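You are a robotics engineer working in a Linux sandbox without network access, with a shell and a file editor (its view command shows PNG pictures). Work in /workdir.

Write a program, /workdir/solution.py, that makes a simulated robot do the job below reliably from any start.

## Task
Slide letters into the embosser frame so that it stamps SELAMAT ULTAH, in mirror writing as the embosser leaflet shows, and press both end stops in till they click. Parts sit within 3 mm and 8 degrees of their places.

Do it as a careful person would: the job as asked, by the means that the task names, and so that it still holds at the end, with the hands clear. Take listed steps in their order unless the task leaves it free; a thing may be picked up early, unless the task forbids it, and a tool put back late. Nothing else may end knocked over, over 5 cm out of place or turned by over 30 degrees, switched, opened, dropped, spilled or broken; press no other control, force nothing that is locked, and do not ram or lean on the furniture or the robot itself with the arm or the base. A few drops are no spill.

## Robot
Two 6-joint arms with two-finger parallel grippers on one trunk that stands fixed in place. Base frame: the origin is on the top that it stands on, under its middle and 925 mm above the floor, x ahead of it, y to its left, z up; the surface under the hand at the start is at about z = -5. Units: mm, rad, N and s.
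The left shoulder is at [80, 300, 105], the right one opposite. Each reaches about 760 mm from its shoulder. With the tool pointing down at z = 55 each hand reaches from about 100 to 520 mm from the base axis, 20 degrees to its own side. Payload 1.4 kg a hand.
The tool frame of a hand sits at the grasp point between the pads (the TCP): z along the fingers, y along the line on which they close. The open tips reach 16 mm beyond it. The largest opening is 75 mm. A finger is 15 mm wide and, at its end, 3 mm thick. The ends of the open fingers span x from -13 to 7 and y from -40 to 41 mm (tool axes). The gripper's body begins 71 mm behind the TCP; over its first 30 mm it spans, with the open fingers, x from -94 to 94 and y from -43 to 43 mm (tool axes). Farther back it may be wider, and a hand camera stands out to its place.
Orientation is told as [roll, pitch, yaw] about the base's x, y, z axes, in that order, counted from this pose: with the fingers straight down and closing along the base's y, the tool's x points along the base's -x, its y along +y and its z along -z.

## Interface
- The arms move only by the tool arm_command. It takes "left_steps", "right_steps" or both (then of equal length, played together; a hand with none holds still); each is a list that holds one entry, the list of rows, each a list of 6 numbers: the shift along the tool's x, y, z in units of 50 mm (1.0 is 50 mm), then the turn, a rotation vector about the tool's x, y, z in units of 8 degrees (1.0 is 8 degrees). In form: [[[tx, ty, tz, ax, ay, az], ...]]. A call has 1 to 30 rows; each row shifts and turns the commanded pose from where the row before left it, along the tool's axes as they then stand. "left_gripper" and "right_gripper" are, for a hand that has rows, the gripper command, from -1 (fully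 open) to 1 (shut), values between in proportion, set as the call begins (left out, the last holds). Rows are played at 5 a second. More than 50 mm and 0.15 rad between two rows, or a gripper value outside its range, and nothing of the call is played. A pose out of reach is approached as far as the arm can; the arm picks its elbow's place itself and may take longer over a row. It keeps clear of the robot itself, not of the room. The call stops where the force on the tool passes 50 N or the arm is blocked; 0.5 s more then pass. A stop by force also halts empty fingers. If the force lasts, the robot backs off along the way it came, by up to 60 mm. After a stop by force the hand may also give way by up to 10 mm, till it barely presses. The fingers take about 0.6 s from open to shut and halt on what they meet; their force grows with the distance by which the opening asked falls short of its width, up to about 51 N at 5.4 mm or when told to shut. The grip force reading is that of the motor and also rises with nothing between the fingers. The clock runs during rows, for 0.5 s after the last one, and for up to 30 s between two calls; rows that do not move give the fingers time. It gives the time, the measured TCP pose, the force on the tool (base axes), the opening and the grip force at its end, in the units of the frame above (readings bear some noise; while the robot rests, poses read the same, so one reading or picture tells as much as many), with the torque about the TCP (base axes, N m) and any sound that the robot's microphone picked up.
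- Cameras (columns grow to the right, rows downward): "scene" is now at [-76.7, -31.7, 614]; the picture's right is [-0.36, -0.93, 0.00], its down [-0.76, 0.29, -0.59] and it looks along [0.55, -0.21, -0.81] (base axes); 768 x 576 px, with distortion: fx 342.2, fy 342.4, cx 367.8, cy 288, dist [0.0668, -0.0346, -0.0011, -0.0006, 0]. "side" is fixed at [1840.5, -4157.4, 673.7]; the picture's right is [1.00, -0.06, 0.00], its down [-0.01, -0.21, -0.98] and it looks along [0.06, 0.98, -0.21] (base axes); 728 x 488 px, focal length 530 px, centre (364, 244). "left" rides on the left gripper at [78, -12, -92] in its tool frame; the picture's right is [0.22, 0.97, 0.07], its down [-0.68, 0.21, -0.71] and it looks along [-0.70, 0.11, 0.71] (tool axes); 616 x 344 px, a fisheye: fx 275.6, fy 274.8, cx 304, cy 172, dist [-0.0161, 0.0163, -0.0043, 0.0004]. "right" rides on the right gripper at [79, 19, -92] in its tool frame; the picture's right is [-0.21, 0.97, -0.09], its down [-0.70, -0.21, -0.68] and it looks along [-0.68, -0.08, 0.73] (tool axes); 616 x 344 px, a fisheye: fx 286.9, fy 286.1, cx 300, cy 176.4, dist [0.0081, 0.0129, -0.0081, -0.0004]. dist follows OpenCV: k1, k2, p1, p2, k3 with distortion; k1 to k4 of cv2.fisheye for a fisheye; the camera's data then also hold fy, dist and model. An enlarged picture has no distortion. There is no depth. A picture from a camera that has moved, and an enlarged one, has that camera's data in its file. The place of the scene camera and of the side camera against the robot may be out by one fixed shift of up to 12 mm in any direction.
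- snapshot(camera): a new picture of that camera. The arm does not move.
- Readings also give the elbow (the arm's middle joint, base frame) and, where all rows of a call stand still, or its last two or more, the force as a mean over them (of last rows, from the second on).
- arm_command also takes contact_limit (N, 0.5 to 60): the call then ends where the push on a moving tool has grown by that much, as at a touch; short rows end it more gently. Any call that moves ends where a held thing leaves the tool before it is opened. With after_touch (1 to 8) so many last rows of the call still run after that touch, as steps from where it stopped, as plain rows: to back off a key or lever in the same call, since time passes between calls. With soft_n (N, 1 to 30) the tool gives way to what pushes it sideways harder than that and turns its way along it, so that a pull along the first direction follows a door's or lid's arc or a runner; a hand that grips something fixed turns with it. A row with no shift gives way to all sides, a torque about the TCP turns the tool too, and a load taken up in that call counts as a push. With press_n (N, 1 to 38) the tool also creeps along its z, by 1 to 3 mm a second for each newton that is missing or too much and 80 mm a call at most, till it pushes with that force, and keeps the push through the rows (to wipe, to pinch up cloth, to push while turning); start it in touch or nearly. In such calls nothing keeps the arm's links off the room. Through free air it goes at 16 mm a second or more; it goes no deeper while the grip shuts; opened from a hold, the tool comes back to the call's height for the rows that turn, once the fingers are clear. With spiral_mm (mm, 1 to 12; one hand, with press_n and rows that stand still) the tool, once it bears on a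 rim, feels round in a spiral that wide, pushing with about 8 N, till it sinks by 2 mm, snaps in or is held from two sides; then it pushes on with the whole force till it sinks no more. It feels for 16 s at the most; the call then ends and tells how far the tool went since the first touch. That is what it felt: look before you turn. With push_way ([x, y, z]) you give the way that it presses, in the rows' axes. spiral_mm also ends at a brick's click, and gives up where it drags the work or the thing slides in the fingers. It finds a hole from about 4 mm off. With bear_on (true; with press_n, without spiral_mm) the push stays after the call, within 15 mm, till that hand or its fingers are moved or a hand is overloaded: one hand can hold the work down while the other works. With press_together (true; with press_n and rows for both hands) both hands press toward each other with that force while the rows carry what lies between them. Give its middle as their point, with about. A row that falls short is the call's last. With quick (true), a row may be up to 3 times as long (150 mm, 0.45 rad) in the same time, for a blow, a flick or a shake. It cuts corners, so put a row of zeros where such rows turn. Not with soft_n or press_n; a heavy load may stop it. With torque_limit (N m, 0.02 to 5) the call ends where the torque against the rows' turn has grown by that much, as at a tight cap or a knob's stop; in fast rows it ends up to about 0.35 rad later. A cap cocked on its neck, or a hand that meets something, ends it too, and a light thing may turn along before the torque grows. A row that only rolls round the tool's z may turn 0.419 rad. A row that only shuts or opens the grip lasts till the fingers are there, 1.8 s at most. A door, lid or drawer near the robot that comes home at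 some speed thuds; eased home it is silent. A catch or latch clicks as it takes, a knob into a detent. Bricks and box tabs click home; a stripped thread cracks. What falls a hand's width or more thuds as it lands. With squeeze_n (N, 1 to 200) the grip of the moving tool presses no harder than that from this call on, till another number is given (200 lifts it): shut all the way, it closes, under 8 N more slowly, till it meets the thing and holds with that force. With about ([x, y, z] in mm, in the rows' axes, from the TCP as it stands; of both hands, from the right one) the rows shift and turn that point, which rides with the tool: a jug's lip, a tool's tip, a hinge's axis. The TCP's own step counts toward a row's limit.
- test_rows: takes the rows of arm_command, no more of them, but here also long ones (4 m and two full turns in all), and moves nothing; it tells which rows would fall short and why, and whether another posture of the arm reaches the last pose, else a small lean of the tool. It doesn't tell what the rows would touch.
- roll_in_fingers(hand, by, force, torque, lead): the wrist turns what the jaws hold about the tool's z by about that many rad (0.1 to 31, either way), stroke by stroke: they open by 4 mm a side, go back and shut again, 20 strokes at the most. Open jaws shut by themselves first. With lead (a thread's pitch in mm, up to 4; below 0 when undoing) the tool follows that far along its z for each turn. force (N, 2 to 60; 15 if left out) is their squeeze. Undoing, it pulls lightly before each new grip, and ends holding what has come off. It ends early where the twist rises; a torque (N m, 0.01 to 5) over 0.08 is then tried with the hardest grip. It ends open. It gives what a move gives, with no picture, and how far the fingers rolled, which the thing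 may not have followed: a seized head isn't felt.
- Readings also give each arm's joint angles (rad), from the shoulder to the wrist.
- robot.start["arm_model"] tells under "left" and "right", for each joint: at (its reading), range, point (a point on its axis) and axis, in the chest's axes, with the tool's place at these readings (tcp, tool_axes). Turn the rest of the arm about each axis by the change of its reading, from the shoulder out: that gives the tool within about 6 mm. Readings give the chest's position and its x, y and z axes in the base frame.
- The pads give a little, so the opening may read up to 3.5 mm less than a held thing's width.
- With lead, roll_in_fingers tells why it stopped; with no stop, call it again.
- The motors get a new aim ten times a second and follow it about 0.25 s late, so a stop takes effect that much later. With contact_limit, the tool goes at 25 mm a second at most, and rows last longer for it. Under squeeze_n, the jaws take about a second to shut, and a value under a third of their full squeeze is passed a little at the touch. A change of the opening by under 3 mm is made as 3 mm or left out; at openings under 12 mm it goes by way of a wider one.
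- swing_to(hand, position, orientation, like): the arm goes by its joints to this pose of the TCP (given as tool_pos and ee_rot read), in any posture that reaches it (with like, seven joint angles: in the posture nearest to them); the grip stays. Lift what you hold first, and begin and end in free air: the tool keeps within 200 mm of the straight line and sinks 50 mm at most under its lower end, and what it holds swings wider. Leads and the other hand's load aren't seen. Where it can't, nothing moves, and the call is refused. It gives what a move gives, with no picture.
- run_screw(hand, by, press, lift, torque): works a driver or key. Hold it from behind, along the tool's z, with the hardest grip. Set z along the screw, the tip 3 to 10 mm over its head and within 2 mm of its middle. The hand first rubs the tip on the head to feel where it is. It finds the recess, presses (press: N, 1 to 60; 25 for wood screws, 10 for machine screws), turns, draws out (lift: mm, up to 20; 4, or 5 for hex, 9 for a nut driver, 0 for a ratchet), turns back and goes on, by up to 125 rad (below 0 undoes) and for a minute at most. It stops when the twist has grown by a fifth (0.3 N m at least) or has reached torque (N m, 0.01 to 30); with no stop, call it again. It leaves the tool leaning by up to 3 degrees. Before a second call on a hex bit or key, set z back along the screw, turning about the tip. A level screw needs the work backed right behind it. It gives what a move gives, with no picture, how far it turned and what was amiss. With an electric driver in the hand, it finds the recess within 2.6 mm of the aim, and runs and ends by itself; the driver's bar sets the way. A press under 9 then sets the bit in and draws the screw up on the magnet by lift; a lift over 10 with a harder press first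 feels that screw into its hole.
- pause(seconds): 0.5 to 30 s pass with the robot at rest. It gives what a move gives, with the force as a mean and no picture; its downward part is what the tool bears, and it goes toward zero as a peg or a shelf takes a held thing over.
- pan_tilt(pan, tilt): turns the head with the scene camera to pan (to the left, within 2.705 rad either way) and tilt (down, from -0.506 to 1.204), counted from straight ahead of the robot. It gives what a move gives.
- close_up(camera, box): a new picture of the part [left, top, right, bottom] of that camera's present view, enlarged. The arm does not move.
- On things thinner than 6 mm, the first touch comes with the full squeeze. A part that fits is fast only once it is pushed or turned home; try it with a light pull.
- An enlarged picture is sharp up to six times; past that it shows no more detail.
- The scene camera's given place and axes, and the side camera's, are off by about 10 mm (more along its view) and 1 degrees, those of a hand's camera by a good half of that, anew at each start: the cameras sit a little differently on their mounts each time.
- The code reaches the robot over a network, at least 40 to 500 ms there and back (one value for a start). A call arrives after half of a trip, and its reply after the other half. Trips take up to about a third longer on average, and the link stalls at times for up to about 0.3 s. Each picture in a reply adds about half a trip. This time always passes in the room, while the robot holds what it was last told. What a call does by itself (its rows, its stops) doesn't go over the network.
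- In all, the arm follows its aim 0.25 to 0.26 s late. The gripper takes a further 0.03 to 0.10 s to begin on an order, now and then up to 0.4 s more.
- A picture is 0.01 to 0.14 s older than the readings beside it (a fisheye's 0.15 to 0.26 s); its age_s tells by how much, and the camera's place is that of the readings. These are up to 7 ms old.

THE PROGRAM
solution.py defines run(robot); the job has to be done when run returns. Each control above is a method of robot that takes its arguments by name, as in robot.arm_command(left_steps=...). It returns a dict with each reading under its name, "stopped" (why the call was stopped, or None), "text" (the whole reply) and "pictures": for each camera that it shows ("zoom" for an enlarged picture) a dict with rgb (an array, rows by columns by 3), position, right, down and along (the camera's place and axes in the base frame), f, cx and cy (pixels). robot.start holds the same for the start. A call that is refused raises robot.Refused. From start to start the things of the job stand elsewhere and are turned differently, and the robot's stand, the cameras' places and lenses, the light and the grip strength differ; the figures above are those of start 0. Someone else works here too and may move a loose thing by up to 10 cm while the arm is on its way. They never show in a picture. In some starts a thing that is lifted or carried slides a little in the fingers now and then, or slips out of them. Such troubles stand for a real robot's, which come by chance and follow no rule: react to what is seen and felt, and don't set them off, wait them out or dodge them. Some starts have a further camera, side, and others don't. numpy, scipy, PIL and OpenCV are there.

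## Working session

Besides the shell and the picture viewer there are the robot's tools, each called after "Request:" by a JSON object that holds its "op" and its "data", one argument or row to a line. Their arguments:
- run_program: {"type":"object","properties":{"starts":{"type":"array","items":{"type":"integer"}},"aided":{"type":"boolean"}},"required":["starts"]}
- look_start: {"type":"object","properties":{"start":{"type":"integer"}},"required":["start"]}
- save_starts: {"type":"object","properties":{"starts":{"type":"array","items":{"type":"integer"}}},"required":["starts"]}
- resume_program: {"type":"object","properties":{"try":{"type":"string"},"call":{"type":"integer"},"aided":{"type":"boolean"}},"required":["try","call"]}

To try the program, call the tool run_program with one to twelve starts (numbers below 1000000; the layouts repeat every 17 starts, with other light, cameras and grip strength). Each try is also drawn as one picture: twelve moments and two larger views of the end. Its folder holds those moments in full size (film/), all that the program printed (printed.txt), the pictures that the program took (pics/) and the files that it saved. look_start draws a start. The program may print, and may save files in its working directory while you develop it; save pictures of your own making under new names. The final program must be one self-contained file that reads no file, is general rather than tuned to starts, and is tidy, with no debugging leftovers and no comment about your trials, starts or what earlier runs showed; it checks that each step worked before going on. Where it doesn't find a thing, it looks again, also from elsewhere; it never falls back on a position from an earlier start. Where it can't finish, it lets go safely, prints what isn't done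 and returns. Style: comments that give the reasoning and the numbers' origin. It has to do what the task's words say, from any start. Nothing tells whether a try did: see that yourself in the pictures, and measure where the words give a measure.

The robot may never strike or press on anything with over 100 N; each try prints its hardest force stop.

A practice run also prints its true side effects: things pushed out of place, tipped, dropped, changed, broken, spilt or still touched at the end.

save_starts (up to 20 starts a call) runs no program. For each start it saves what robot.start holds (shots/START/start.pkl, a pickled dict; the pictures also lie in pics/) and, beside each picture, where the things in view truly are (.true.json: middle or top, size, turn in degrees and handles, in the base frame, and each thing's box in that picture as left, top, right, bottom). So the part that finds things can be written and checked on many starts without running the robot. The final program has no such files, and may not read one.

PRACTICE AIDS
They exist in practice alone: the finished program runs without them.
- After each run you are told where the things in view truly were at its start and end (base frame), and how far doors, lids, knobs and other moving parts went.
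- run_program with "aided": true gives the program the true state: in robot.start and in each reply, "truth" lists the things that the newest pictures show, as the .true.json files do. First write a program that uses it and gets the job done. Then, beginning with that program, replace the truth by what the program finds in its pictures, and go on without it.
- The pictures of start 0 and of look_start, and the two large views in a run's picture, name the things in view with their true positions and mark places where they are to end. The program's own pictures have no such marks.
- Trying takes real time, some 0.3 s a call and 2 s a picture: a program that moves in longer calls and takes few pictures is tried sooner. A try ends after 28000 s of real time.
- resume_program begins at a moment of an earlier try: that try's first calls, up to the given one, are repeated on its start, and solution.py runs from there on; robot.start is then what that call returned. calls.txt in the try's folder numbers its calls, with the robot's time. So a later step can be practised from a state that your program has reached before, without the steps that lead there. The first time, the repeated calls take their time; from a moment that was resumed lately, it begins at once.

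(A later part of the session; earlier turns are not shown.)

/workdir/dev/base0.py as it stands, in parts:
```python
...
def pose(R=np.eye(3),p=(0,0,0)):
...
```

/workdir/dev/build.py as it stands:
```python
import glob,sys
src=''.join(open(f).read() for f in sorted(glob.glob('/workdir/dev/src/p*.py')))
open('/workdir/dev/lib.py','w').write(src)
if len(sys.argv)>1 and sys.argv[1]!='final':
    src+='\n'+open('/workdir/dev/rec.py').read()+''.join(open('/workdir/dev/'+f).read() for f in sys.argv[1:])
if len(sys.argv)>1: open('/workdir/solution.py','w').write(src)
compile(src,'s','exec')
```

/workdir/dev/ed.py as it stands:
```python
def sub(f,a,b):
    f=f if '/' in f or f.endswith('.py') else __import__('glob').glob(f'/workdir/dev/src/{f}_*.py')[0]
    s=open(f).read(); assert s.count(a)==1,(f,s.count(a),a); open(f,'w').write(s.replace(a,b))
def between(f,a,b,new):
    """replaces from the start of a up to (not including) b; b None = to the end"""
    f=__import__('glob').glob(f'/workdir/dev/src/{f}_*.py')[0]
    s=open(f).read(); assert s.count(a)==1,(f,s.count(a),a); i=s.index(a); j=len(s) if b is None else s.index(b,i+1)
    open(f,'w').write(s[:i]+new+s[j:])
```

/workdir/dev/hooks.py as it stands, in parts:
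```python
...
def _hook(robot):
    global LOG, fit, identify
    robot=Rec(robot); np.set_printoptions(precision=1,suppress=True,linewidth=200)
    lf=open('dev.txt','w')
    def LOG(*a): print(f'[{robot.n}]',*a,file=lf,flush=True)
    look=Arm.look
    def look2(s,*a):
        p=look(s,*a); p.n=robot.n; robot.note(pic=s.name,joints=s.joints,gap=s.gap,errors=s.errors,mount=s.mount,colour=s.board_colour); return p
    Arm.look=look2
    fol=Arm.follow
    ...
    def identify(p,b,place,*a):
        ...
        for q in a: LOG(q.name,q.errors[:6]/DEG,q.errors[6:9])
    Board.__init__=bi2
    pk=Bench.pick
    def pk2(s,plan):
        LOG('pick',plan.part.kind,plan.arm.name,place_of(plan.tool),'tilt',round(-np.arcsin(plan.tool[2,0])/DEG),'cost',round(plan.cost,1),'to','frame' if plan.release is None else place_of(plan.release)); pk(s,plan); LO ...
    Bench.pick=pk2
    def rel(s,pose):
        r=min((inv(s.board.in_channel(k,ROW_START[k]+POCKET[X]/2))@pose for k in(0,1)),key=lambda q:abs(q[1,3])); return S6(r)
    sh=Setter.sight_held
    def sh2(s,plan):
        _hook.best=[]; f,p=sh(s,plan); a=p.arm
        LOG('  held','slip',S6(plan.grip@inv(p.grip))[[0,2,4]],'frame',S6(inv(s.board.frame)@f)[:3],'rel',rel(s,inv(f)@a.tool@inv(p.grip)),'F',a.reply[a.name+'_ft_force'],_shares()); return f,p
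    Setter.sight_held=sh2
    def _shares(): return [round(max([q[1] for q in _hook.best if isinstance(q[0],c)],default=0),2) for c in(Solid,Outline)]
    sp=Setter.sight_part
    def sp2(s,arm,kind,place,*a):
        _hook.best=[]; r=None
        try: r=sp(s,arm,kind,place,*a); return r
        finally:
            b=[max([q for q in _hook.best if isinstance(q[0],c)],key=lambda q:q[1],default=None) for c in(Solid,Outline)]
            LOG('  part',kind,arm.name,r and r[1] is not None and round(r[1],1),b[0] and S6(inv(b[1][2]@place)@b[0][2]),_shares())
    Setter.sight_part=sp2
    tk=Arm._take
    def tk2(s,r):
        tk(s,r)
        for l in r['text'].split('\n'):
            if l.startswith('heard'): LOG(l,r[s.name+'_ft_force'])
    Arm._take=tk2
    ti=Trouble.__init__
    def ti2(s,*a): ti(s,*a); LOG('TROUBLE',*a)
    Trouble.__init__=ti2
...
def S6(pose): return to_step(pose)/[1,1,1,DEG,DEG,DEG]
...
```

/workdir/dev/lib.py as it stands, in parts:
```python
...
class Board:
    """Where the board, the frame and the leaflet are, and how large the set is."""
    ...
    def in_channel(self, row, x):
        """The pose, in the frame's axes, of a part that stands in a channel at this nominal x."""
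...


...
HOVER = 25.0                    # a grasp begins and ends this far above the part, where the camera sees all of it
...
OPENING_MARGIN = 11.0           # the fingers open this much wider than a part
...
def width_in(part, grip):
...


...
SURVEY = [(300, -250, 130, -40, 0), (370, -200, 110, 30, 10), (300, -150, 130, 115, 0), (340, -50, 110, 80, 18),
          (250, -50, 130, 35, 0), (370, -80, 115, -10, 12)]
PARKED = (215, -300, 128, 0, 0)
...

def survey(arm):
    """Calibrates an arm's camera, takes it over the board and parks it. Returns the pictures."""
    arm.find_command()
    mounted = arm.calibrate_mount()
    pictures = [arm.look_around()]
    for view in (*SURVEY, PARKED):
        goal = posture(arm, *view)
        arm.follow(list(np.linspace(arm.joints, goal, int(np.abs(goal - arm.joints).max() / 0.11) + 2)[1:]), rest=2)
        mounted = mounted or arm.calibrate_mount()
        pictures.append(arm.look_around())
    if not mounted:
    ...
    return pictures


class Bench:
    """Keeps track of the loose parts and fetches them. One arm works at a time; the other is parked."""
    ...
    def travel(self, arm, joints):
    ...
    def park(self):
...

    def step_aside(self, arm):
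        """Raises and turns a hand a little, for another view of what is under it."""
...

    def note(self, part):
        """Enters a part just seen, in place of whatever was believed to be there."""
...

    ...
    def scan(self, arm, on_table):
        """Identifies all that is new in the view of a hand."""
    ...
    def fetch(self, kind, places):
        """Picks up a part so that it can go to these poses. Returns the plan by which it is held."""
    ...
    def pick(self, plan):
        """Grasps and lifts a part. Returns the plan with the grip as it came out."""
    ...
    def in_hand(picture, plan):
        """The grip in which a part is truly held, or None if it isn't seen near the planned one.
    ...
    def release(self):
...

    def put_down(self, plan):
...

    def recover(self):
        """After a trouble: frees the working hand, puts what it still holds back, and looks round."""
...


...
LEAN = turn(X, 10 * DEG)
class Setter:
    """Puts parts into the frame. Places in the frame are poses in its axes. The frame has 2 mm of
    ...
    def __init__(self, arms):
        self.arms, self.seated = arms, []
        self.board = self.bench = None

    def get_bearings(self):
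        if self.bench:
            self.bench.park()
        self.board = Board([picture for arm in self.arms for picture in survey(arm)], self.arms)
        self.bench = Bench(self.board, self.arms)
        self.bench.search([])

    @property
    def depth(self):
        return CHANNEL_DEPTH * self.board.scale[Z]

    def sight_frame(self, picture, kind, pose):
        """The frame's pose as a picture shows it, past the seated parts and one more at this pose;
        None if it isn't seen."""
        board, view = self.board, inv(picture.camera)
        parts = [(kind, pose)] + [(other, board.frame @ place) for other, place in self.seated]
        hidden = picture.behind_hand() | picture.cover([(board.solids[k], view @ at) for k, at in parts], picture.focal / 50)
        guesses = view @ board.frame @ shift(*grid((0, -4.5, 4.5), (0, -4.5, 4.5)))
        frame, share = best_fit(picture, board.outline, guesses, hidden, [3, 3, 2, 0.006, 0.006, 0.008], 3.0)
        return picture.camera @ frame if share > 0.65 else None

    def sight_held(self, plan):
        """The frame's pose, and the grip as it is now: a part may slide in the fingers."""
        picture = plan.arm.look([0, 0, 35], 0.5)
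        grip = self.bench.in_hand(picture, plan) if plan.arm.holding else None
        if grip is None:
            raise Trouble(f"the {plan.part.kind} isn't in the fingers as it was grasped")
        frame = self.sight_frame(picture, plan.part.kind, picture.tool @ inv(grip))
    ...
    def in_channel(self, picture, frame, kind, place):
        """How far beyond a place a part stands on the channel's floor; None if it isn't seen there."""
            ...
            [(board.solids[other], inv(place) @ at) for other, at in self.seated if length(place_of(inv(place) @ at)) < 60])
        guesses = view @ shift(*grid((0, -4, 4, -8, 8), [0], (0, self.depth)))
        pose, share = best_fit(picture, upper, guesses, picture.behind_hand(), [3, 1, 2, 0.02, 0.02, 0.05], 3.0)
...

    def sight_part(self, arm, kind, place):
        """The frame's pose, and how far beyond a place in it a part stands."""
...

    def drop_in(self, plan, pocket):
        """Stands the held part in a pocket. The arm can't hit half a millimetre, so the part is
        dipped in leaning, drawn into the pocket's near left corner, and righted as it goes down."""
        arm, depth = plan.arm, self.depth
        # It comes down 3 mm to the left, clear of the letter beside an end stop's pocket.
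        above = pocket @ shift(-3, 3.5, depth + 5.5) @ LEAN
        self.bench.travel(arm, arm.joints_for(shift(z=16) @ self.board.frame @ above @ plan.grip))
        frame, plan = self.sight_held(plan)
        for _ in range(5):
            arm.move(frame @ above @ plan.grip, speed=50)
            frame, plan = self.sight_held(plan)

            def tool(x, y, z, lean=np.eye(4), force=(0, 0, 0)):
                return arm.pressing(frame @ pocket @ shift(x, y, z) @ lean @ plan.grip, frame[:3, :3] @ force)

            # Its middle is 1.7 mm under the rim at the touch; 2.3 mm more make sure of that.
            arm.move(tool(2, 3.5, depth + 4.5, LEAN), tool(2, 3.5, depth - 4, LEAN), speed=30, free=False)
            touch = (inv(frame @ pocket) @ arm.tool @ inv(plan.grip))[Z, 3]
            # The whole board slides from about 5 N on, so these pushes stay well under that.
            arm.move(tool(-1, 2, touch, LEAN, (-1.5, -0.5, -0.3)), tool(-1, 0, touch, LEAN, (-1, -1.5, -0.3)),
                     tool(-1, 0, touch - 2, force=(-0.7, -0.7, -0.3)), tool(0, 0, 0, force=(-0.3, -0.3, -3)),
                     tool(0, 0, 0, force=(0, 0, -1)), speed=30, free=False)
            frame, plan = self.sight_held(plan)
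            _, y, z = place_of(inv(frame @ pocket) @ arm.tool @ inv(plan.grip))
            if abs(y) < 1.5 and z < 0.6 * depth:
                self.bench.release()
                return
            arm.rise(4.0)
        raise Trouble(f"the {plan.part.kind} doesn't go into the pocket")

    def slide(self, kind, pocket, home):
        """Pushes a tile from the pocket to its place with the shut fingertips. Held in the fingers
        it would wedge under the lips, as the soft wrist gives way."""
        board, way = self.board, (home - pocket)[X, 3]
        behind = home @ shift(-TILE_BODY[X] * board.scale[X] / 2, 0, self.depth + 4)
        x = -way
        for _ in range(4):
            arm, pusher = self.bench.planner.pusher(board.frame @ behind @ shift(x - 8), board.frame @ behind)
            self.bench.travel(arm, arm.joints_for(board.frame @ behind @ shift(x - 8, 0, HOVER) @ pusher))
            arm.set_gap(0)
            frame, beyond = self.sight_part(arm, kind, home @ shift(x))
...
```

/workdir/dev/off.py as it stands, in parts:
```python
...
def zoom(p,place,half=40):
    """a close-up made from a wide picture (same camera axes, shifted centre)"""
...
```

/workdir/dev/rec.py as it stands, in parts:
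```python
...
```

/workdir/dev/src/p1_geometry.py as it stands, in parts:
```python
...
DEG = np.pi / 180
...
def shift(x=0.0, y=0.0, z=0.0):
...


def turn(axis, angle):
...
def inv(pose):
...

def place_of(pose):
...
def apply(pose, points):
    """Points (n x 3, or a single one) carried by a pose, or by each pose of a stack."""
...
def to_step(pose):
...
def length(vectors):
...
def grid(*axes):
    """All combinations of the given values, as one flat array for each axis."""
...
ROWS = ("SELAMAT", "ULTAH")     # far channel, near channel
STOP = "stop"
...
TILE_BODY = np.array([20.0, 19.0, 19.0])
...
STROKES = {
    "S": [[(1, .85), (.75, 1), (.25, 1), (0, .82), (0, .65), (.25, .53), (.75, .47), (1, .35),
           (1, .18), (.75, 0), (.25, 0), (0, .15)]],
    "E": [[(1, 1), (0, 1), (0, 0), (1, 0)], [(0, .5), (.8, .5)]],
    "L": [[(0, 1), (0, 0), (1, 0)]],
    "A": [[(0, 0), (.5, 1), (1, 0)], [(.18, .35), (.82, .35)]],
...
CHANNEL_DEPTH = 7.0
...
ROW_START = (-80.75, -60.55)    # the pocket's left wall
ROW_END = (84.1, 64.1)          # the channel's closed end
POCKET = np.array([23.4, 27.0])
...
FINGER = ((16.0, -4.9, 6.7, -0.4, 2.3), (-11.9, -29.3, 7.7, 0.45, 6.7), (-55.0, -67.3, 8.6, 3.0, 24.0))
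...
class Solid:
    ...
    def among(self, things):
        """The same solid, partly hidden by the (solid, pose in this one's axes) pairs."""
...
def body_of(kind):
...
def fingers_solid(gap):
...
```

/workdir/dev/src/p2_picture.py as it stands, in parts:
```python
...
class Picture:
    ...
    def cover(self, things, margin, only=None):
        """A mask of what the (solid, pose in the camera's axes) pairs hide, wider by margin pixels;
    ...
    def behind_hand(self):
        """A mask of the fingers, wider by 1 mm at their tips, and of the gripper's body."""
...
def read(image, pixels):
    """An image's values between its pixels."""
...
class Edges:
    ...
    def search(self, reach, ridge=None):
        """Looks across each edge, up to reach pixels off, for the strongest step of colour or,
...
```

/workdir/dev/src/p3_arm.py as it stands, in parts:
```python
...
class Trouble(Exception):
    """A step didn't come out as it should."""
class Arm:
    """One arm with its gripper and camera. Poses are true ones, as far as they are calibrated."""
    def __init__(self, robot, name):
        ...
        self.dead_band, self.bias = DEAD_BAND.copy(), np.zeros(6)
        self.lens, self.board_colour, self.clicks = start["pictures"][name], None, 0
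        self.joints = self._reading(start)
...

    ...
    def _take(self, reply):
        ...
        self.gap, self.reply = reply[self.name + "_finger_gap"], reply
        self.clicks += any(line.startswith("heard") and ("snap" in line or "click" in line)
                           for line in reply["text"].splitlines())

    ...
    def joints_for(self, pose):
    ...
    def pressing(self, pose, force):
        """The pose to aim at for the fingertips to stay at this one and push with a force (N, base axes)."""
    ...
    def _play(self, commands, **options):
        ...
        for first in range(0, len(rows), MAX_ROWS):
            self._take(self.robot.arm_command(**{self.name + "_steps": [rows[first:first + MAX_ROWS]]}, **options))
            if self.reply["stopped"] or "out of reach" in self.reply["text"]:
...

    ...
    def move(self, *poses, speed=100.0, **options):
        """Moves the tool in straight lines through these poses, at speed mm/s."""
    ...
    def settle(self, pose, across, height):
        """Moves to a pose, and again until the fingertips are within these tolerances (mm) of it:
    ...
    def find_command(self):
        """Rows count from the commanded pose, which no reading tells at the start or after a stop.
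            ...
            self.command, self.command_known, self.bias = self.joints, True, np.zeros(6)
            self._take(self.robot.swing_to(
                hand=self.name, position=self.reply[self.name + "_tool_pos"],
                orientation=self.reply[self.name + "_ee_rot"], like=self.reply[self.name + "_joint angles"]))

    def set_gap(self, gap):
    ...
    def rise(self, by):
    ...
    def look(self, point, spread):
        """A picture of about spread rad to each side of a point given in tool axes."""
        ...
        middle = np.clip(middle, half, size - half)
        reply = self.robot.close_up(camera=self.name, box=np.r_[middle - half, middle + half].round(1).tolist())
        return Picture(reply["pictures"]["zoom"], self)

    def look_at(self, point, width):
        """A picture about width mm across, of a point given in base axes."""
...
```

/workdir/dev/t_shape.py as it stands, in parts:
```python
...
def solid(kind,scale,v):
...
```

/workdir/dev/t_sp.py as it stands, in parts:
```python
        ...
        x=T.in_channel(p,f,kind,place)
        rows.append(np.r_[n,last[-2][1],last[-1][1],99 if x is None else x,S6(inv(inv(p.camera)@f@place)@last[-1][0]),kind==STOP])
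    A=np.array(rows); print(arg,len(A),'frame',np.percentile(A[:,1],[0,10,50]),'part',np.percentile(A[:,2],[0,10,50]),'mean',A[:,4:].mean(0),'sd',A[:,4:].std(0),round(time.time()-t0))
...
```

View /workdir/view/a.png

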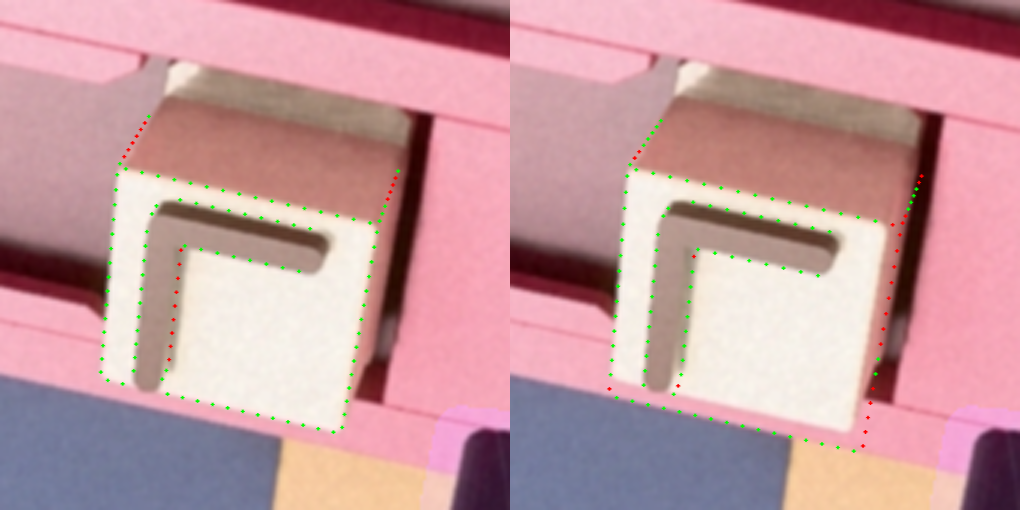

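```bash
cd /workdir/dev && cat > /tmp/e2.py <<'EOF'
from ed import *
between('p8','        guesses = view @ shift(*grid((0, -4, 4, -8, 8)','    def sight_part(','''        (pose, share), (_, on_rim) = (best_fit(picture, upper, view @ shift(np.array([0, -4, 4, -8, 8]), 0, z),
                                               picture.behind_hand(), [3, 1, 1.5, 0.02, 0.02, 0.05], 3.0)
                                      for z in (0, self.depth))
        # The way to the part's top is seen far better than its distance, which the floor gives.
        top = np.array([0, 0, body_of(kind)[Z] * board.scale[Z]])
        eye, seen = place_of(inv(view)), apply(inv(view) @ pose, top)
        x, y, _ = eye + (seen - eye) * (top - eye)[Z] / (seen - eye)[Z]
        standing = abs(y) < 2 and (seen - top)[Z] < 0.6 * self.depth and length(to_step(inv(view) @ pose)[3:]) < 7 * DEG
        return x if standing and share > max(0.45, on_rim - 0.1) else None

''')
between('p8','    def drop_in(',None,'''    def drop_in(self, plan, pocket):
        """Stands the held part in a pocket. The arm can't hit half a millimetre, so the part is
        dipped in leaning, drawn into the pocket's near left corner, and righted as it goes down.
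        Returns the plan by which it could be taken out again."""
        arm, depth = plan.arm, self.depth
        # It comes down 3 mm to the left, clear of the letter beside an end stop's pocket.
        above = pocket @ shift(-3, 3.5, depth + 5.5) @ LEAN
        self.bench.travel(arm, arm.joints_for(shift(z=16) @ self.board.frame @ above @ plan.grip))
        frame, grip = self.sight_held(plan)

        def tool(x, y, z, lean=np.eye(4), force=(0, 0, 0)):
            return arm.pressing(frame @ pocket @ shift(x, y, z) @ lean @ grip, frame[:3, :3] @ force)

        for _ in range(5):
            arm.move(frame @ above @ grip, speed=50)
            frame, grip = self.sight_held(plan)
            # Its middle is 1.7 mm under the rim at the touch; 2.3 mm more make sure of that.
            arm.move(tool(2, 3.5, depth + 4.5, LEAN), tool(2, 3.5, depth - 4, LEAN), speed=30, free=False)
            touch = (inv(frame @ pocket) @ arm.tool @ inv(grip))[Z, 3]
            # The whole board slides from about 5 N on, so these pushes stay well under that.
            arm.move(tool(-1, 2, touch, LEAN, (-1.5, -0.5, -0.3)), tool(-1, 0, touch, LEAN, (-1, -1.5, -0.3)),
                     tool(-1, 0, touch - 2, force=(-0.7, -0.7, -0.3)), tool(0, 0, 0, force=(-0.3, -0.3, -3)),
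                     tool(0, 0, 0, force=(0, 0, -1)), speed=30, free=False)
            frame, grip = self.sight_held(plan)
            _, y, z = place_of(inv(frame @ pocket) @ arm.tool @ inv(grip))
            if abs(y) < 1.5 and z < 0.6 * depth:
                back = plan._replace(tool=arm.tool, grip=grip, release=plan.tool @ inv(plan.grip))
                self.bench.release()
                return back
            arm.rise(4.0)
        raise Trouble(f"the {plan.part.kind} doesn't go into the pocket")

    def slide(self, kind, home):
        """Pushes the tile that was dropped in to its place with the shut fingertips. Held in the
        fingers it would wedge under the lips, as the soft wrist gives way."""
        board = self.board
        behind = home @ shift(-TILE_BODY[X] * board.scale[X] / 2, 0, self.depth + 4)

        def tool(short, up=0.0):
            return frame @ behind @ shift(-short, 0, up) @ pusher

        for _ in range(4):
            frame = board.frame
            arm, pusher = self.bench.planner.pusher(frame @ behind @ shift(-self.short - 8), frame @ behind)
            self.bench.travel(arm, arm.joints_for(tool(self.short + 8, HOVER)))
            arm.set_gap(0)
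            frame, beyond = self.sight_part(arm, kind, home @ shift(-self.short))
            self.short -= beyond
            arm.settle(tool(self.short + 7), 3.0, 1.5)
            # In stages, so that a tile that sticks is noticed before the board is dragged along.
            for goal in np.linspace(self.short, 0, int(abs(self.short) / 25) + 2)[1:]:
                arm.move(tool(goal), speed=60, rest=0, free=False)
                self.short = -(inv(frame @ behind) @ arm.tool @ inv(pusher))[X, 3]
                if self.short > goal + 8:
                    break
            arm.move(arm.pressing(tool(self.short), 1.5 * frame[:3, X]), speed=30, free=False)
            arm.move(tool(self.short + 6), tool(self.short + 10, HOVER), speed=60, free=False)
            self.short -= self.sight_part(arm, kind, home @ shift(-self.short))[1]
            if self.short < 1.3:
                return
        raise Trouble(f"the {kind} sticks {self.short:.0f} mm short of its place")

    def press(self, plan, pocket):
        """Presses the end stop that stands in a pocket home with the shut fingertips, till it clicks."""
        arm = plan.arm
        self.bench.travel(arm, arm.joints_for(shift(z=HOVER) @ plan.tool))
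        arm.set_gap(0)
        frame, _ = self.sight_part(arm, STOP, pocket)
        tool = frame @ pocket @ plan.grip
        corner = min(apply(tool, [(x, 0, FINGER[0][0]) for x in FINGER[0][1:3]]), key=lambda point: point[Z])
        tool = shift(*apply(frame @ pocket, [0, 0, plan.part.size[Z]]) - corner) @ tool
        arm.settle(shift(z=6) @ tool, 2.0, 2.0)
        arm.move(shift(z=-1) @ tool, speed=30, free=False)
        touch = arm.tool
        # Push fits take up to about 25 N; the robot stops at 50. An easy one has clicked as it was dropped in.
        for force in (12, 22, 32, 42):
            arm.move(arm.pressing(touch, [0, 0, -force]), speed=50, rest=2, free=False)
            if arm.heard_click:
                break
        arm.move(touch, shift(z=HOVER) @ touch, speed=60, free=False)
        if not arm.heard_click:
            raise Trouble("the end stop doesn't click")

    def set_part(self, row, number, kind):
        """Brings a part to its place in a row, taking up after each trouble from where things stand."""
        back, failures = None, 0
        for attempt in range(8):
            try:
                if attempt:
                    self.bench.recover()
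                if attempt in (3, 6):
                    self.get_bearings()
                pocket = self.board.in_channel(row, ROW_START[row] + POCKET[X] / 2)
                home = pocket if kind == STOP else self.board.in_channel(row, ROW_END[row] - TILE_BODY[X] * (number + 0.5))
                way = (home - pocket)[X, 3]
                if back and failures > 1 and self.short > way - 3:
                    # It has failed twice to leave the pocket or to click, so it doesn't stand in there properly.
                    plan, back = back, None
                    self.bench.take_back(plan)
                if not back:
                    plan = self.bench.fetch(kind, [self.board.frame @ pocket, self.board.frame @ pocket @ LEAN])
                    plan.arm.heard_click = False
                    back, failures, self.short = self.drop_in(plan, pocket), 0, way
                if kind == STOP:
                    self.press(back, pocket)
                else:
                    self.slide(kind, home)
                self.seated.append((kind, home))
                return
            except Trouble as trouble:
                print(f"Trying again: {trouble}.")
                failures += 1
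        raise Trouble(f"the {kind} of {ROWS[row]} can't be set")


def run(robot):
    setter = Setter([Arm(robot, name) for name in ("right", "left")])
    steps = [(row, number, kind) for row, word in enumerate(ROWS) for number, kind in enumerate((*word, STOP))]
    try:
        setter.get_bearings()
        for step in steps:
            setter.set_part(*step)
    except Trouble as trouble:
        print(f"Giving up: {trouble}.")
    setter.withdraw()
    missing = [f"{kind} of {ROWS[row]}" for row, _, kind in steps[len(setter.seated):]]
    print("Not done: " + ", ".join(missing) if missing else "All letters are set and both end stops have clicked.")
''')
sub('p8','''        self.board = self.bench = None

    def get_bearings(self):
        if self.bench:
            self.bench.park()
        self.board = Board([picture for arm in self.arms for picture in survey(arm)], self.arms)
        self.bench = Bench(self.board, self.arms)
        self.bench.search([])
''','''        self.board = self.bench = None
        self.short = 0.0        # how far the part that was last dropped in is from its place

    def get_bearings(self):
        """Finds the board, the frame and the loose parts, and calibrates the arms on them."""
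        if self.bench:
            self.bench.park()
        for raised in (0, 25, 50):
            try:
                self.board = Board([picture for arm in self.arms for picture in survey(arm, raised)], self.arms)
                break
            except Trouble as trouble:
                print(f"Looking again: {trouble}.")
        else:
            raise Trouble("the embosser frame isn't to be found")
        self.bench = Bench(self.board, self.arms)
        self.bench.search([])

    def withdraw(self):
        """Puts down whatever is held and takes the hands clear."""
        for _ in range(3 if self.bench else 0):
            try:
                if self.bench.carried or not all(arm.command_known for arm in self.arms):
                    self.bench.recover()
                self.bench.park()
                return
            except Trouble as trouble:
                print(f"On withdrawing: {trouble}.")
''')
sub('p7','def survey(arm):\n    """Calibrates an arm\'s camera, takes it over the board and parks it. Returns the pictures."""',
 'def survey(arm, raised):\n    """Calibrates an arm\'s camera, takes it over the board, raised by so much, and parks it. Returns the pictures."""')
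sub('p7','''    for view in (*SURVEY, PARKED):''','''    for view in (*np.add(SURVEY, [0, 0, raised, 0, 0]), PARKED):''')
sub('p3','self.lens, self.board_colour, self.clicks = start["pictures"][name], None, 0','self.lens, self.board_colour, self.heard_click = start["pictures"][name], None, False')
sub('p3','''        self.clicks += any(line.startswith("heard") and ("snap" in line or "click" in line)
                           for line in reply["text"].splitlines())''','''        self.heard_click |= any(line.startswith("heard") and ("snap" in line or "click" in line)
                                for line in reply["text"].splitlines())

    def _call(self, control, **arguments):
        try:
            return getattr(self.robot, control)(**arguments)
        except self.robot.Refused as refusal:
            raise Trouble(f"{control} was refused ({refusal})") from refusal''')
sub('p3','self._take(self.robot.arm_command(**{self.name','self._take(self._call("arm_command", **{self.name')
sub('p3','''self._take(self.robot.swing_to(
                hand=self.name,''','''self._take(self._call(
                "swing_to", hand=self.name,''')
sub('p3','self.robot.close_up(camera=','self._call("close_up", camera=')
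between('p7','    def recover(self):',None,'''    def take_back(self, plan):
        """Takes a part from where the fingers have left it, and puts it down where it came from."""
        self.travel(plan.arm, plan.arm.joints_for(shift(z=HOVER) @ plan.tool))
        plan.arm.set_gap(width_in(plan.part, plan.grip) + OPENING_MARGIN)
        self.put_down(self.pick(plan))

    def recover(self):
        """After a trouble: frees the working hand, puts what it still holds back, and looks round."""
        arm, plan = self.working, self.carried
        if arm is None:
            return
        arm.find_command()
        arm.rise(HOVER)
        if plan and arm.holding:
            self.put_down(plan if plan.release is not None else plan._replace(release=plan.tool @ inv(plan.grip)))
        self.carried = None
        self.scan(arm, on_table=True)
''')
# hooks
sub('hooks.py',"pk(s,plan); LOG('  gap',plan.arm.gap)","r=pk(s,plan); LOG('  gap',plan.arm.gap); return r")
s=open('hooks.py').read(); i=s.index('    sh=Setter.sight_held'); j=s.index('    tk=Arm._take')
open('hooks.py','w').write(s[:i]+'''    b0=best_fit
    def best_fit(*a):
        r=b0(*a); _hook.last.append(r); return r
    _hook.last=[]
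    sh=Setter.sight_held
    def sh2(s,plan):
        _hook.last=[]; a=plan.arm; robot.note(held=robot.n+1,kind=plan.part.kind,grip=plan.grip,seated=list(s.seated))
        try: f,g=sh(s,plan)
        except Trouble: LOG('  held FAIL',a.gap,_shares()); raise
        LOG('  held','slip',S6(plan.grip@inv(g))[[0,2,4]],'frame',S6(inv(s.board.frame)@f)[:3],'rel',rel(s,inv(f)@a.tool@inv(g)),'F',a.reply[a.name+'_ft_force'],_shares()); return f,g
    Setter.sight_held=sh2
    def _shares(): return [round(float(q[1]),2) for q in _hook.last]
    ic=Setter.in_channel
    def ic2(s,p,f,kind,place):
        r=ic(s,p,f,kind,place); robot.note(chan=p.n,kind=kind,at=place,seated=list(s.seated)); _hook.last=_hook.last[-3:]
        LOG('  part',kind,p.arm.name,r if r is None else round(r,1),S6(inv(inv(p.camera)@f@place)@_hook.last[-2][0]),_shares()); return r
    Setter.in_channel=ic2
    sf=Setter.sight_frame
    def sf2(s,*a):
        r=sf(s,*a)
        if r is None: LOG('  NO FRAME',_shares()[-1])
        return r
    Setter.sight_frame=sf2
    se=Bench.search
    def se2(s,w): LOG('search',w,s.searches); se(s,w); LOG('known',''.join(sorted(p.kind[0] for p in s.loose)))
    Bench.search=se2
'''+s[j:])
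sub('hooks.py','global LOG, fit, identify','global LOG, fit, identify, best_fit')
EOF
PYTHONPATH=. python3 /tmp/e2.py; python3 build.py; sed -i 's/np.r_\[n,last\[-2\]\[1\],last\[-1\]\[1\]/np.r_[n,last[-1][1],last[-2][1]/; s/place)@last\[-1\]\[0\]/place)@last[-2][0]/' t_sp.py; python3 t_sp.py 13:4 13:23; cat t_id.py t_spot.py t_cal.py | head -70
```

```text
13:4 5 frame [0.26 0.27 0.47] part [0.71 0.77 0.86] mean [ 0.25  0.49 -0.19 -0.02  0.21 -0.22  0.  ] sd [0.56 0.19 0.21 0.17 0.16 0.16 0.  ] 1
13:23 27 frame [0.38 0.47 0.63] part [0.65 0.65 0.77] mean [-0.57  0.42 -0.67  0.17  0.39  0.21  0.11] sd [1.76 0.28 0.38 0.44 0.61 0.52 0.31] 7
    [351.     0.79   0.92   1.16   0.63   0.15   0.13   0.1    1.3   -0.38   1.  ]
    [358.     0.8    0.92   0.13   0.29   0.09  -1.04   0.02   1.83  -0.4    1.  ]
    [556.     0.74   0.65  -8.48  -8.16   0.15  -0.81   1.37   1.32   1.72   1.  ]
import sys; from rp import *
rl=lib.read_letter; last=[]
def rl2(*a):
    r=rl(*a); last.append((r[0],round(r[2],2))); return r
lib.read_letter=rl2
for arg in sys.argv[1:]:
    run,st,*mx=map(int,arg.split(':')); R=Run(run,st); ms=[]
    for k in R.ids:
        if mx and k['fit']>mx[0]: break
        last.clear(); r=lib.identify(R.pic(k['fit']),R.board,k['place']); kind=r and r.kind
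        if kind in STROKES: ms.append(last[-1][1])
        if kind!=k['kind'] or (kind not in STROKES and len(last)>1): print(' ',k['fit'],k['place'],k['kind'],'->',kind,[(a,float(b)) for a,b in last])
    print(arg,np.sort(ms)[:8],np.median(ms))
import sys,time
from off import *
from mont import mont
bad=[]
for s in map(int,sys.argv[1:]):
    arms,pics,truth,B=calibrated(6,s)
    T=[t for t in truth if 'tile' in t['name'] or 'end stop' in t['name']]; A=np.array([t['at'] for t in T])
    hit=np.zeros(len(T));can=hit.copy();ok=hit.copy();false=0;err=[];n=0;t0=time.time();wrong=0
    for p in pics[::2]:
        P=spot_parts(p,B,[],True); eye=place_of(p.camera)
        vis=p.colours(A[None],cv2.dilate(np.pad(p.behind_hand()[1:-1,1:-1],1,constant_values=1),np.ones((41,41))))[1][0]&(unit(A-eye)[:,2]<-.55)
        can+=vis; done=set()
        for q in P:
            D=length(np.cross(A-eye,unit(q-eye))); i=D.argmin()
            if D[i]<25 and i in done: continue
            z=zoom(p,q); r=identify(z,B,q); n+=1
            if D[i]>=25:
                false+=1
                if r: wrong+=1; bad.append(label(draw(z,[(r.solid,r.pose)],r=2),f'{s} false {r.kind}',2))
                continue
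            done.add(i); t=T[i]; k=STOP if 'stop' in t['name'] else t['name'][7].upper() if t['tilt']<10 else BLANK
            hit[i]+=vis[i]
            if r:
                per=np.pi if k in SAME_HALF_TURNED else 2*np.pi; dy=((yaw_of(r.pose)-t['yw']+per/2)%per-per/2)/DEG*(t['tilt']<10)
                good=r.kind==k and abs(dy)<8 and length(r.middle-A[i])<8 and abs(np.arccos(r.pose[2,2].clip(-1,1))/DEG-t['tilt'])<6
                if good: ok[i]+=vis[i]; err.append([*(r.middle-A[i])[:2],dy])
                else: wrong+=1; bad.append(label(draw(z,[(r.solid,r.pose)],r=2),f'{s} {k}>{r.kind} {dy:.0f} {length(r.middle-A[i]):.0f}',2))
            elif vis[i]: bad.append(label(draw(z,[]),f'{s} {k} none',2))
    print(s,' '.join(f'{int(o)}/{int(h)}/{int(c)}' for o,h,c in zip(ok,hit,can)),'false',false,'wrong',wrong,'err',np.std(err,0),round((time.time()-t0)/n,2))
if bad: mont(bad[:60],'../view/a.png',10,190)
import sys,time
from off import *
from mont import mont
def overlay(p,B):
    im=np.ascontiguousarray(p.rgb[:,:,::-1].astype(np.uint8))
    for w,sh in enumerate((border_outline(np.ones(3)),frame_outline(np.ones(3)))):
        e=Edges(p,sh,inv(p.camera)@B._poses(B.values)[w]@np.diag([*B.values[[4,4,5]],1]))
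        for u in e.pixels: cv2.circle(im,tuple((u*16).astype(int)),16,(0,255,0),-1,shift=4)
    return im[::-1,::-1].copy()
if __name__=='__main__':
  for s in map(int,sys.argv[1:]):
    arms,pics,truth=survey(6,s); t=time.time()
    B=Board(pics); print(s,B.guess[:2]); sh=B.calibrate(pics,list(arms.values())); print(round(sh,2),round(time.time()-t,1),B.values.round(3),B.values[3]/DEG)
    for a in arms.values(): print(a.name,(a.errors[:6]/DEG),a.errors[6:9],a.errors[9:].round(3))
    C=np.array([p.correction for p in pics]); print('corr rms',np.sqrt((C**2).mean(0))/[1,1,1,DEG,DEG,DEG])
    print([(t['name'],t['centre'],t['size'],t['yaw']) for t in truth if 'emb' in t['name']])
    mont([overlay(p,B) for p in pics[1:13:2]],'../view/a.png',3)
```

```bash
cd /workdir/dev && cat > src/p8_set.py <<'EOF'


# ---------------------------------------------------------------------------------------------
# Setting the parts in the frame
# ---------------------------------------------------------------------------------------------

# Leaning like this, a part dips its near edge 4 mm into the pocket before its underside meets the far rim.
LEAN = turn(X, 10 * DEG)


class Slot:
    """A part's way along a channel, from the pocket to its home, as poses in the frame's axes."""

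    def __init__(self, board, row, number, kind):
        self.kind, self.solid = kind, board.solids[kind]
        self.pocket = board.in_channel(row, ROW_START[row] + POCKET[X] / 2)
        self.home = self.pocket if kind == STOP else board.in_channel(row, ROW_END[row] - TILE_BODY[X] * (number + 0.5))
        self.way = (self.home - self.pocket)[X, 3]
        self.short = self.way       # how much of that way the part still has to go

    @property
    def now(self):
        return self.home @ shift(-self.short)


class Setter:
    """Puts parts into the frame. The frame has 2 mm of play in its seat and each posture bends an
    arm differently, so it is sighted anew for each step."""

    def __init__(self, arms):
        self.arms, self.filled = arms, []
        self.board = self.bench = None

    def get_bearings(self):
        """Finds the board, the frame and the loose parts, and calibrates the arms on them."""
        if self.bench:
            self.bench.park()
        for raised in (0, 25, 50):
            try:
                self.board = Board([picture for arm in self.arms for picture in survey(arm, raised)], self.arms)
                break
            except Trouble as trouble:
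                print(f"Looking again: {trouble}.")
        else:
            raise Trouble("the embosser frame isn't to be found")
        self.bench = Bench(self.board, self.arms)
        self.bench.search([])

    def withdraw(self):
        """Puts down whatever is held and takes the hands clear."""
        for _ in range(3 if self.bench else 0):
            try:
                if self.bench.carried or not all(arm.command_known for arm in self.arms):
                    self.bench.recover()
                self.bench.park()
                return
            except Trouble as trouble:
                print(f"On withdrawing: {trouble}.")

    @property
    def depth(self):
        return CHANNEL_DEPTH * self.board.scale[Z]

    # Looking

    def find_frame(self, picture, solid, pose):
        """The frame's pose as a picture shows it, past the set parts and one more at this pose;
        None if it isn't seen."""
        board, view = self.board, inv(picture.camera)
        parts = [(solid, view @ pose)] + [(slot.solid, view @ board.frame @ slot.home) for slot in self.filled]
        hidden = picture.behind_hand() | picture.cover(parts, picture.focal / 50)
        guesses = view @ board.frame @ shift(*grid((0, -4.5, 4.5), (0, -4.5, 4.5)))
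        frame, share = best_fit(picture, board.outline, guesses, hidden, [3, 3, 2, 0.006, 0.006, 0.008], 3.0)
        return picture.camera @ frame if share > 0.65 else None

    def find_in_channel(self, picture, frame, slot):
        """How far short of its home a part stands on the channel's floor; None if it isn't seen there."""
        view = inv(picture.camera) @ frame @ slot.now
        upper = slot.solid.above(self.depth + 1).among([(other.solid, inv(slot.now) @ other.home) for other in self.filled
                                                        if length(place_of(other.home - slot.now)) < 60])
        (pose, share), (_, on_rim) = (best_fit(picture, upper, view @ shift(np.array([0, -4, 4, -8, 8]), 0, z),
                                               picture.behind_hand(), [3, 1, 1.5, 0.02, 0.02, 0.05], 3.0)
                                      for z in (0, self.depth))
        # The way to the part's top is seen far better than its distance, which the floor gives.
        top = np.array([0, 0, body_of(slot.kind)[Z] * self.board.scale[Z]])
        eye, seen = place_of(inv(view)), apply(inv(view) @ pose, top)
        x, y, _ = eye + (seen - eye) * (top - eye)[Z] / (seen - eye)[Z]
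        level = (seen - top)[Z] < 0.6 * self.depth and length(to_step(inv(view) @ pose)[3:]) < 7 * DEG
        within = abs(y) < 2 and -4 < slot.short - x < slot.way + 4
        return slot.short - x if level and within and share > max(0.45, on_rim - 0.1) else None

    def sight_held(self, plan):
        """The frame's pose, and the grip as it is now: a part may slide in the fingers."""
        picture = plan.arm.look([0, 0, 35], 0.5)
        grip = self.bench.in_hand(picture, plan) if plan.arm.holding else None
        if grip is None:
            raise Trouble(f"the {plan.part.kind} isn't in the fingers as it was grasped")
        frame = self.find_frame(picture, plan.part.solid, picture.tool @ inv(grip))
        if frame is None:
            raise Trouble("the frame isn't seen in its place")
        return frame, grip

    def sight_part(self, arm, slot):
        """Notes where a part stands in its channel, and returns the frame's pose."""
        for again in range(3):
            if again:
                self.bench.step_aside(arm)
            picture = arm.look_at(apply(self.board.frame @ slot.now, [0, 0, 10]), 150)
            frame = self.find_frame(picture, slot.solid, self.board.frame @ slot.now)
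            short = None if frame is None else self.find_in_channel(picture, frame, slot)
            if short is not None:
                slot.short = short
                return frame
        raise Trouble(f"the {slot.kind} isn't seen standing in the channel")

    # Handling

    def drop_in(self, plan, pocket):
        """Stands the held part in a pocket. The arm can't hit half a millimetre, so the part is
        dipped in leaning, drawn into the pocket's near left corner, and righted as it goes down.
        Returns the plan by which it could be taken back."""
        arm, depth = plan.arm, self.depth
        # It comes down 3 mm to the left, clear of the letter beside an end stop's pocket.
        above = pocket @ shift(-3, 3.5, depth + 5.5) @ LEAN
        self.bench.travel(arm, arm.joints_for(shift(z=16) @ self.board.frame @ above @ plan.grip))
        frame, grip = self.sight_held(plan)

        def tool(x, y, z, lean=np.eye(4), force=(0, 0, 0)):
            return arm.pressing(frame @ pocket @ shift(x, y, z) @ lean @ grip, frame[:3, :3] @ force)

        for _ in range(5):
            arm.move(frame @ above @ grip, speed=50)
            frame, grip = self.sight_held(plan)
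            # Its middle is 1.7 mm under the rim at the touch; 2.3 mm more make sure of that.
            arm.move(tool(2, 3.5, depth + 4.5, LEAN), tool(2, 3.5, depth - 4, LEAN), speed=30, free=False)
            touch = (inv(frame @ pocket) @ arm.tool @ inv(grip))[Z, 3]
            # The whole board slides from about 5 N on, so these pushes stay well under that.
            arm.move(tool(-1, 2, touch, LEAN, (-1.5, -0.5, -0.3)), tool(-1, 0, touch, LEAN, (-1, -1.5, -0.3)),
                     tool(-1, 0, touch - 2, force=(-0.7, -0.7, -0.3)), tool(0, 0, 0, force=(-0.3, -0.3, -3)),
                     tool(0, 0, 0, force=(0, 0, -1)), speed=30, free=False)
            frame, grip = self.sight_held(plan)
            _, y, z = place_of(inv(frame @ pocket) @ arm.tool @ inv(grip))
            if abs(y) < 1.5 and z < 0.6 * depth:
                back = plan._replace(tool=arm.tool, grip=grip, release=plan.tool @ inv(plan.grip))
                self.bench.release()
                return back
            arm.rise(4.0)
        raise Trouble(f"the {plan.part.kind} doesn't go into the pocket")

    def slide(self, slot):
        """Pushes a tile home with the shut fingertips. Held in the fingers it would wedge under
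        the lips, as the soft wrist gives way."""
        behind = slot.home @ shift(-TILE_BODY[X] * self.board.scale[X] / 2, 0, self.depth + 4)

        def tool(short, up=0.0):
            return frame @ behind @ shift(-short, 0, up) @ pusher

        for _ in range(4):
            frame = self.board.frame
            arm, pusher = self.bench.planner.pusher(frame @ behind @ shift(-slot.short - 8), frame @ behind)
            self.bench.travel(arm, arm.joints_for(tool(slot.short + 8, HOVER)))
            arm.set_gap(0)
            frame = self.sight_part(arm, slot)
            arm.move(tool(slot.short + 8, HOVER / 2), rest=0, free=False)
            arm.settle(tool(slot.short + 7), 3.0, 1.5)
            # In stages, so that a tile that sticks is noticed before the board is dragged along.
            for goal in np.linspace(slot.short, 0, int(abs(slot.short) / 25) + 2)[1:]:
                arm.move(tool(goal), speed=60, rest=0, free=False)
                slot.short = min(slot.short, -(inv(frame @ behind) @ arm.tool @ inv(pusher))[X, 3])
                if slot.short > goal + 8:
                    break
            arm.move(arm.pressing(tool(slot.short), 1.5 * frame[:3, X]), speed=30, free=False)
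            arm.move(tool(slot.short + 6), tool(slot.short + 10, HOVER), speed=60, free=False)
            self.sight_part(arm, slot)
            if slot.short < 1.3:
                return
        raise Trouble(f"the {slot.kind} sticks {slot.short:.0f} mm short of its place")

    def press(self, plan, slot):
        """Presses the end stop that stands in its pocket home with the shut fingertips, till it clicks."""
        arm = plan.arm
        self.bench.travel(arm, arm.joints_for(shift(z=HOVER) @ plan.tool))
        arm.set_gap(0)
        stop = self.sight_part(arm, slot) @ slot.home
        tool = stop @ plan.grip
        corner = min(apply(tool, [(x, 0, FINGER[0][0]) for x in FINGER[0][1:3]]), key=lambda point: point[Z])
        tool = shift(*apply(stop, [0, 0, plan.part.size[Z]]) - corner) @ tool
        arm.settle(shift(z=6) @ tool, 2.0, 2.0)
        arm.move(shift(z=-1) @ tool, speed=30, free=False)
        touch = arm.tool
        # Push fits take up to about 25 N; the robot stops at 50. An easy one clicks as it is dropped in.
        for force in (12, 22, 32, 42):
            arm.move(arm.pressing(touch, [0, 0, -force]), speed=50, rest=2, free=False)
            if arm.heard_click:
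                break
        arm.move(touch, shift(z=HOVER) @ touch, speed=60, free=False)
        if not arm.heard_click:
            raise Trouble("the end stop doesn't click")

    def fill(self, slot):
        """Brings a part home, taking up after each trouble from where things then stand."""
        back, failures = None, 0
        for attempt in range(9):
            try:
                if attempt:
                    self.bench.recover()
                if attempt in (4, 7):
                    self.get_bearings()
                if back and failures > 1 and slot.short > slot.way - 5:
                    # Twice it has neither left the pocket nor clicked, so it doesn't stand in there properly.
                    plan, back = back, None
                    self.bench.take_back(plan)
                if not back:
                    pocket = self.board.frame @ slot.pocket
                    plan = self.bench.fetch(slot.kind, [pocket, pocket @ LEAN])
                    plan.arm.heard_click, slot.short = False, slot.way
                    back, failures = self.drop_in(plan, slot.pocket), 0
                if slot.kind == STOP:
                    self.press(back, slot)
                else:
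                    self.slide(slot)
                self.filled.append(slot)
                return
            except Trouble as trouble:
                print(f"Trying again: {trouble}.")
                failures += 1
        raise Trouble(f"the {slot.kind} can't be set")


def run(robot):
    setter = Setter([Arm(robot, name) for name in ("right", "left")])
    steps = [(row, number, kind) for row, word in enumerate(ROWS) for number, kind in enumerate((*word, STOP))]
    try:
        setter.get_bearings()
        for step in steps:
            setter.fill(Slot(setter.board, *step))
    except Trouble as trouble:
        print(f"Giving up: {trouble}.")
    setter.withdraw()
    missing = [f"{kind} of {ROWS[row]}" for row, _, kind in steps[len(setter.filled):]]
    print("Not done: " + ", ".join(missing) if missing else "All letters are set and both end stops have clicked.")
EOF
cat > /tmp/e3.py <<'EOF'
from ed import *
s=open('hooks.py').read(); i=s.index('    ic=Setter.in_channel'); j=s.index('    se=Bench.search')
s=s[:i]+'''    ic=Setter.find_in_channel
    def ic2(s,p,f,slot):
        r=ic(s,p,f,slot); robot.note(chan=p.n,kind=slot.kind,short=slot.short,filled=len(s.filled)); _hook.last=_hook.last[-3:]
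        LOG('  part',slot.kind,p.arm.name,r if r is None else round(r,1),S6(inv(inv(p.camera)@f@slot.now)@_hook.last[-2][0]),_shares()); return r
    Setter.find_in_channel=ic2
    sf=Setter.find_frame
    def sf2(s,*a):
        r=sf(s,*a)
        if r is None: LOG('  NO FRAME',_shares()[-1])
        return r
    Setter.find_frame=sf2
'''+s[j:]
open('hooks.py','w').write(s.replace('seated=list(s.seated)','filled=len(s.filled)'))
EOF
PYTHONPATH=. python3 /tmp/e3.py; python3 build.py
cat > t_id2.py <<'EOF'
import sys; from rp import *
np.set_printoptions(precision=2,suppress=True,linewidth=200)
fr=lib.fit_resting; sh=[]
def fr2(*a):
    r=fr(*a); sh.append(r[1]); return r
lib.fit_resting=fr2
for arg in sys.argv[1:]:
    run,st,*mx=map(int,arg.split(':')); R=Run(run,st); ms={}
    for k in R.ids:
        if mx and k['fit']>mx[0]: break
        sh.clear(); r=lib.identify(R.pic(k['fit']),R.board,k['place']); kind=r and r.kind
        ms.setdefault('letter' if kind in STROKES else kind,[]).append(sh[-1] if kind in STROKES else max(sh))
        if kind!=k['kind']: print(' ',k['fit'],k['place'],k['kind'],'->',kind,np.array(sh))
    print(arg,{k:np.sort(v)[[0,len(v)//2,-1]] for k,v in ms.items()})
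    # mount
    for n in [n for n in R.pn if abs(R.zoom[n]['f']-R.zoom[min(R.pn)]['f'])<25][:4]:
        p=R.pic(n); 
        if n<50: print('  mount',n,round(best_fit(p,fingers_solid(p.gap).above(-48),shift(*grid((0,-6,6),(0,-6,6)))@inv(p.arm.mount),None,[8,8,8,.004,.004,.004],6.)[1],2),end='')
    print()
EOF
(python3 t_id2.py 11:23:110 13:0 13:4 > /tmp/o1 2>&1 &) ; python3 t_id2.py 13:13 13:23; sleep 5; cat /tmp/o1; ls ../runs
```

```text
13:13 {'stop': array([0.76, 0.94, 0.94], dtype=float32), 'letter': array([0.77, 0.9 , 0.97], dtype=float32), None: array([0.32, 0.39, 0.52], dtype=float32)}
  mount 2 0.89  mount 19 0.92
13:23 {'letter': array([0.61, 0.78, 0.93], dtype=float32), None: array([0.32, 0.38, 0.94], dtype=float32), 'stop': array([0.69, 0.82, 0.87], dtype=float32)}
  mount 2 0.93  mount 19 0.91
  42 [ 207.18 -377.64   12.66] tile -> None [0.9  0.95 0.82 0.53]
  74 [ 291.36 -448.12   13.49] None -> S [0.74 0.71 0.48 0.74 0.68]
  76 [ 290.24 -449.14   12.66] None -> S [0.74 0.7  0.5  0.74 0.68]
  84 [  84.12 -399.3    12.66] tile -> None [0.4  0.44 0.28 0.39]
  86 [ 291.52 -449.02   12.61] None -> S [0.76 0.68 0.6  0.65 0.69]
  88 [ 290.26 -450.25   12.66] None -> S [0.75 0.65 0.58 0.64 0.67]
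  94 [ 291.09 -448.7    12.98] None -> S [0.74 0.68 0.58 0.6  0.67]
  96 [ 289.25 -450.88   12.66] None -> S [0.75 0.67 0.59 0.59 0.67]
  101 [ 290.98 -449.75   13.02] None -> S [0.77 0.62 0.77 0.55 0.69]
  103 [ 288.78 -450.63   12.66] None -> S [0.75 0.66 0.75 0.61 0.69]
  109 [ 291.64 -448.53   13.27] None -> S [0.74 0.65 0.49 0.66 0.68]
11:23:110 {'letter': array([0.67, 0.74, 0.94], dtype=float32), None: array([0.  , 0.35, 0.95]), 'stop': array([0.69, 0.78, 0.78], dtype=float32)}
  mount 2 0.93  mount 19 0.91
13:0 {'letter': array([0.73, 0.85, 0.97], dtype=float32), None: array([0.  , 0.43, 0.94]), 'stop': array([0.79, 0.89, 0.9 ], dtype=float32)}
  mount 2 0.92  mount 19 0.93
13:4 {'letter': array([0.7 , 0.85, 0.98], dtype=float32), 'stop': array([0.67, 0.92, 0.92], dtype=float32), None: array([0.  , 0.29, 0.92])}
  mount 2 0.92  mount 19 0.91
002_start0
003_start0
004_start0
004_start13
004_start19
005_start11
005_start23
006_start0
006_start10
006_start13
006_start2
006_start21
006_start3
007_start0
007_start10
008_start0
008_start10
010_start0
010_start13
010_start23
011_start0
011_start13
011_start23
012_start0
012_start13
012_start23
013_start0
013_start13
013_start23
013_start4
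```

```bash
cd /workdir/dev && python3 build.py hooks.py && cp -r src old/src_014 && python3 -m pyflakes lib.py 2>&1 | head; df -h /workdir | tail -1; du -sh ../runs
```

```text
python3.13: No module named pyflakes
/dev/vda        252G  3.1G   79G   4% /
1.5G	../runs
```

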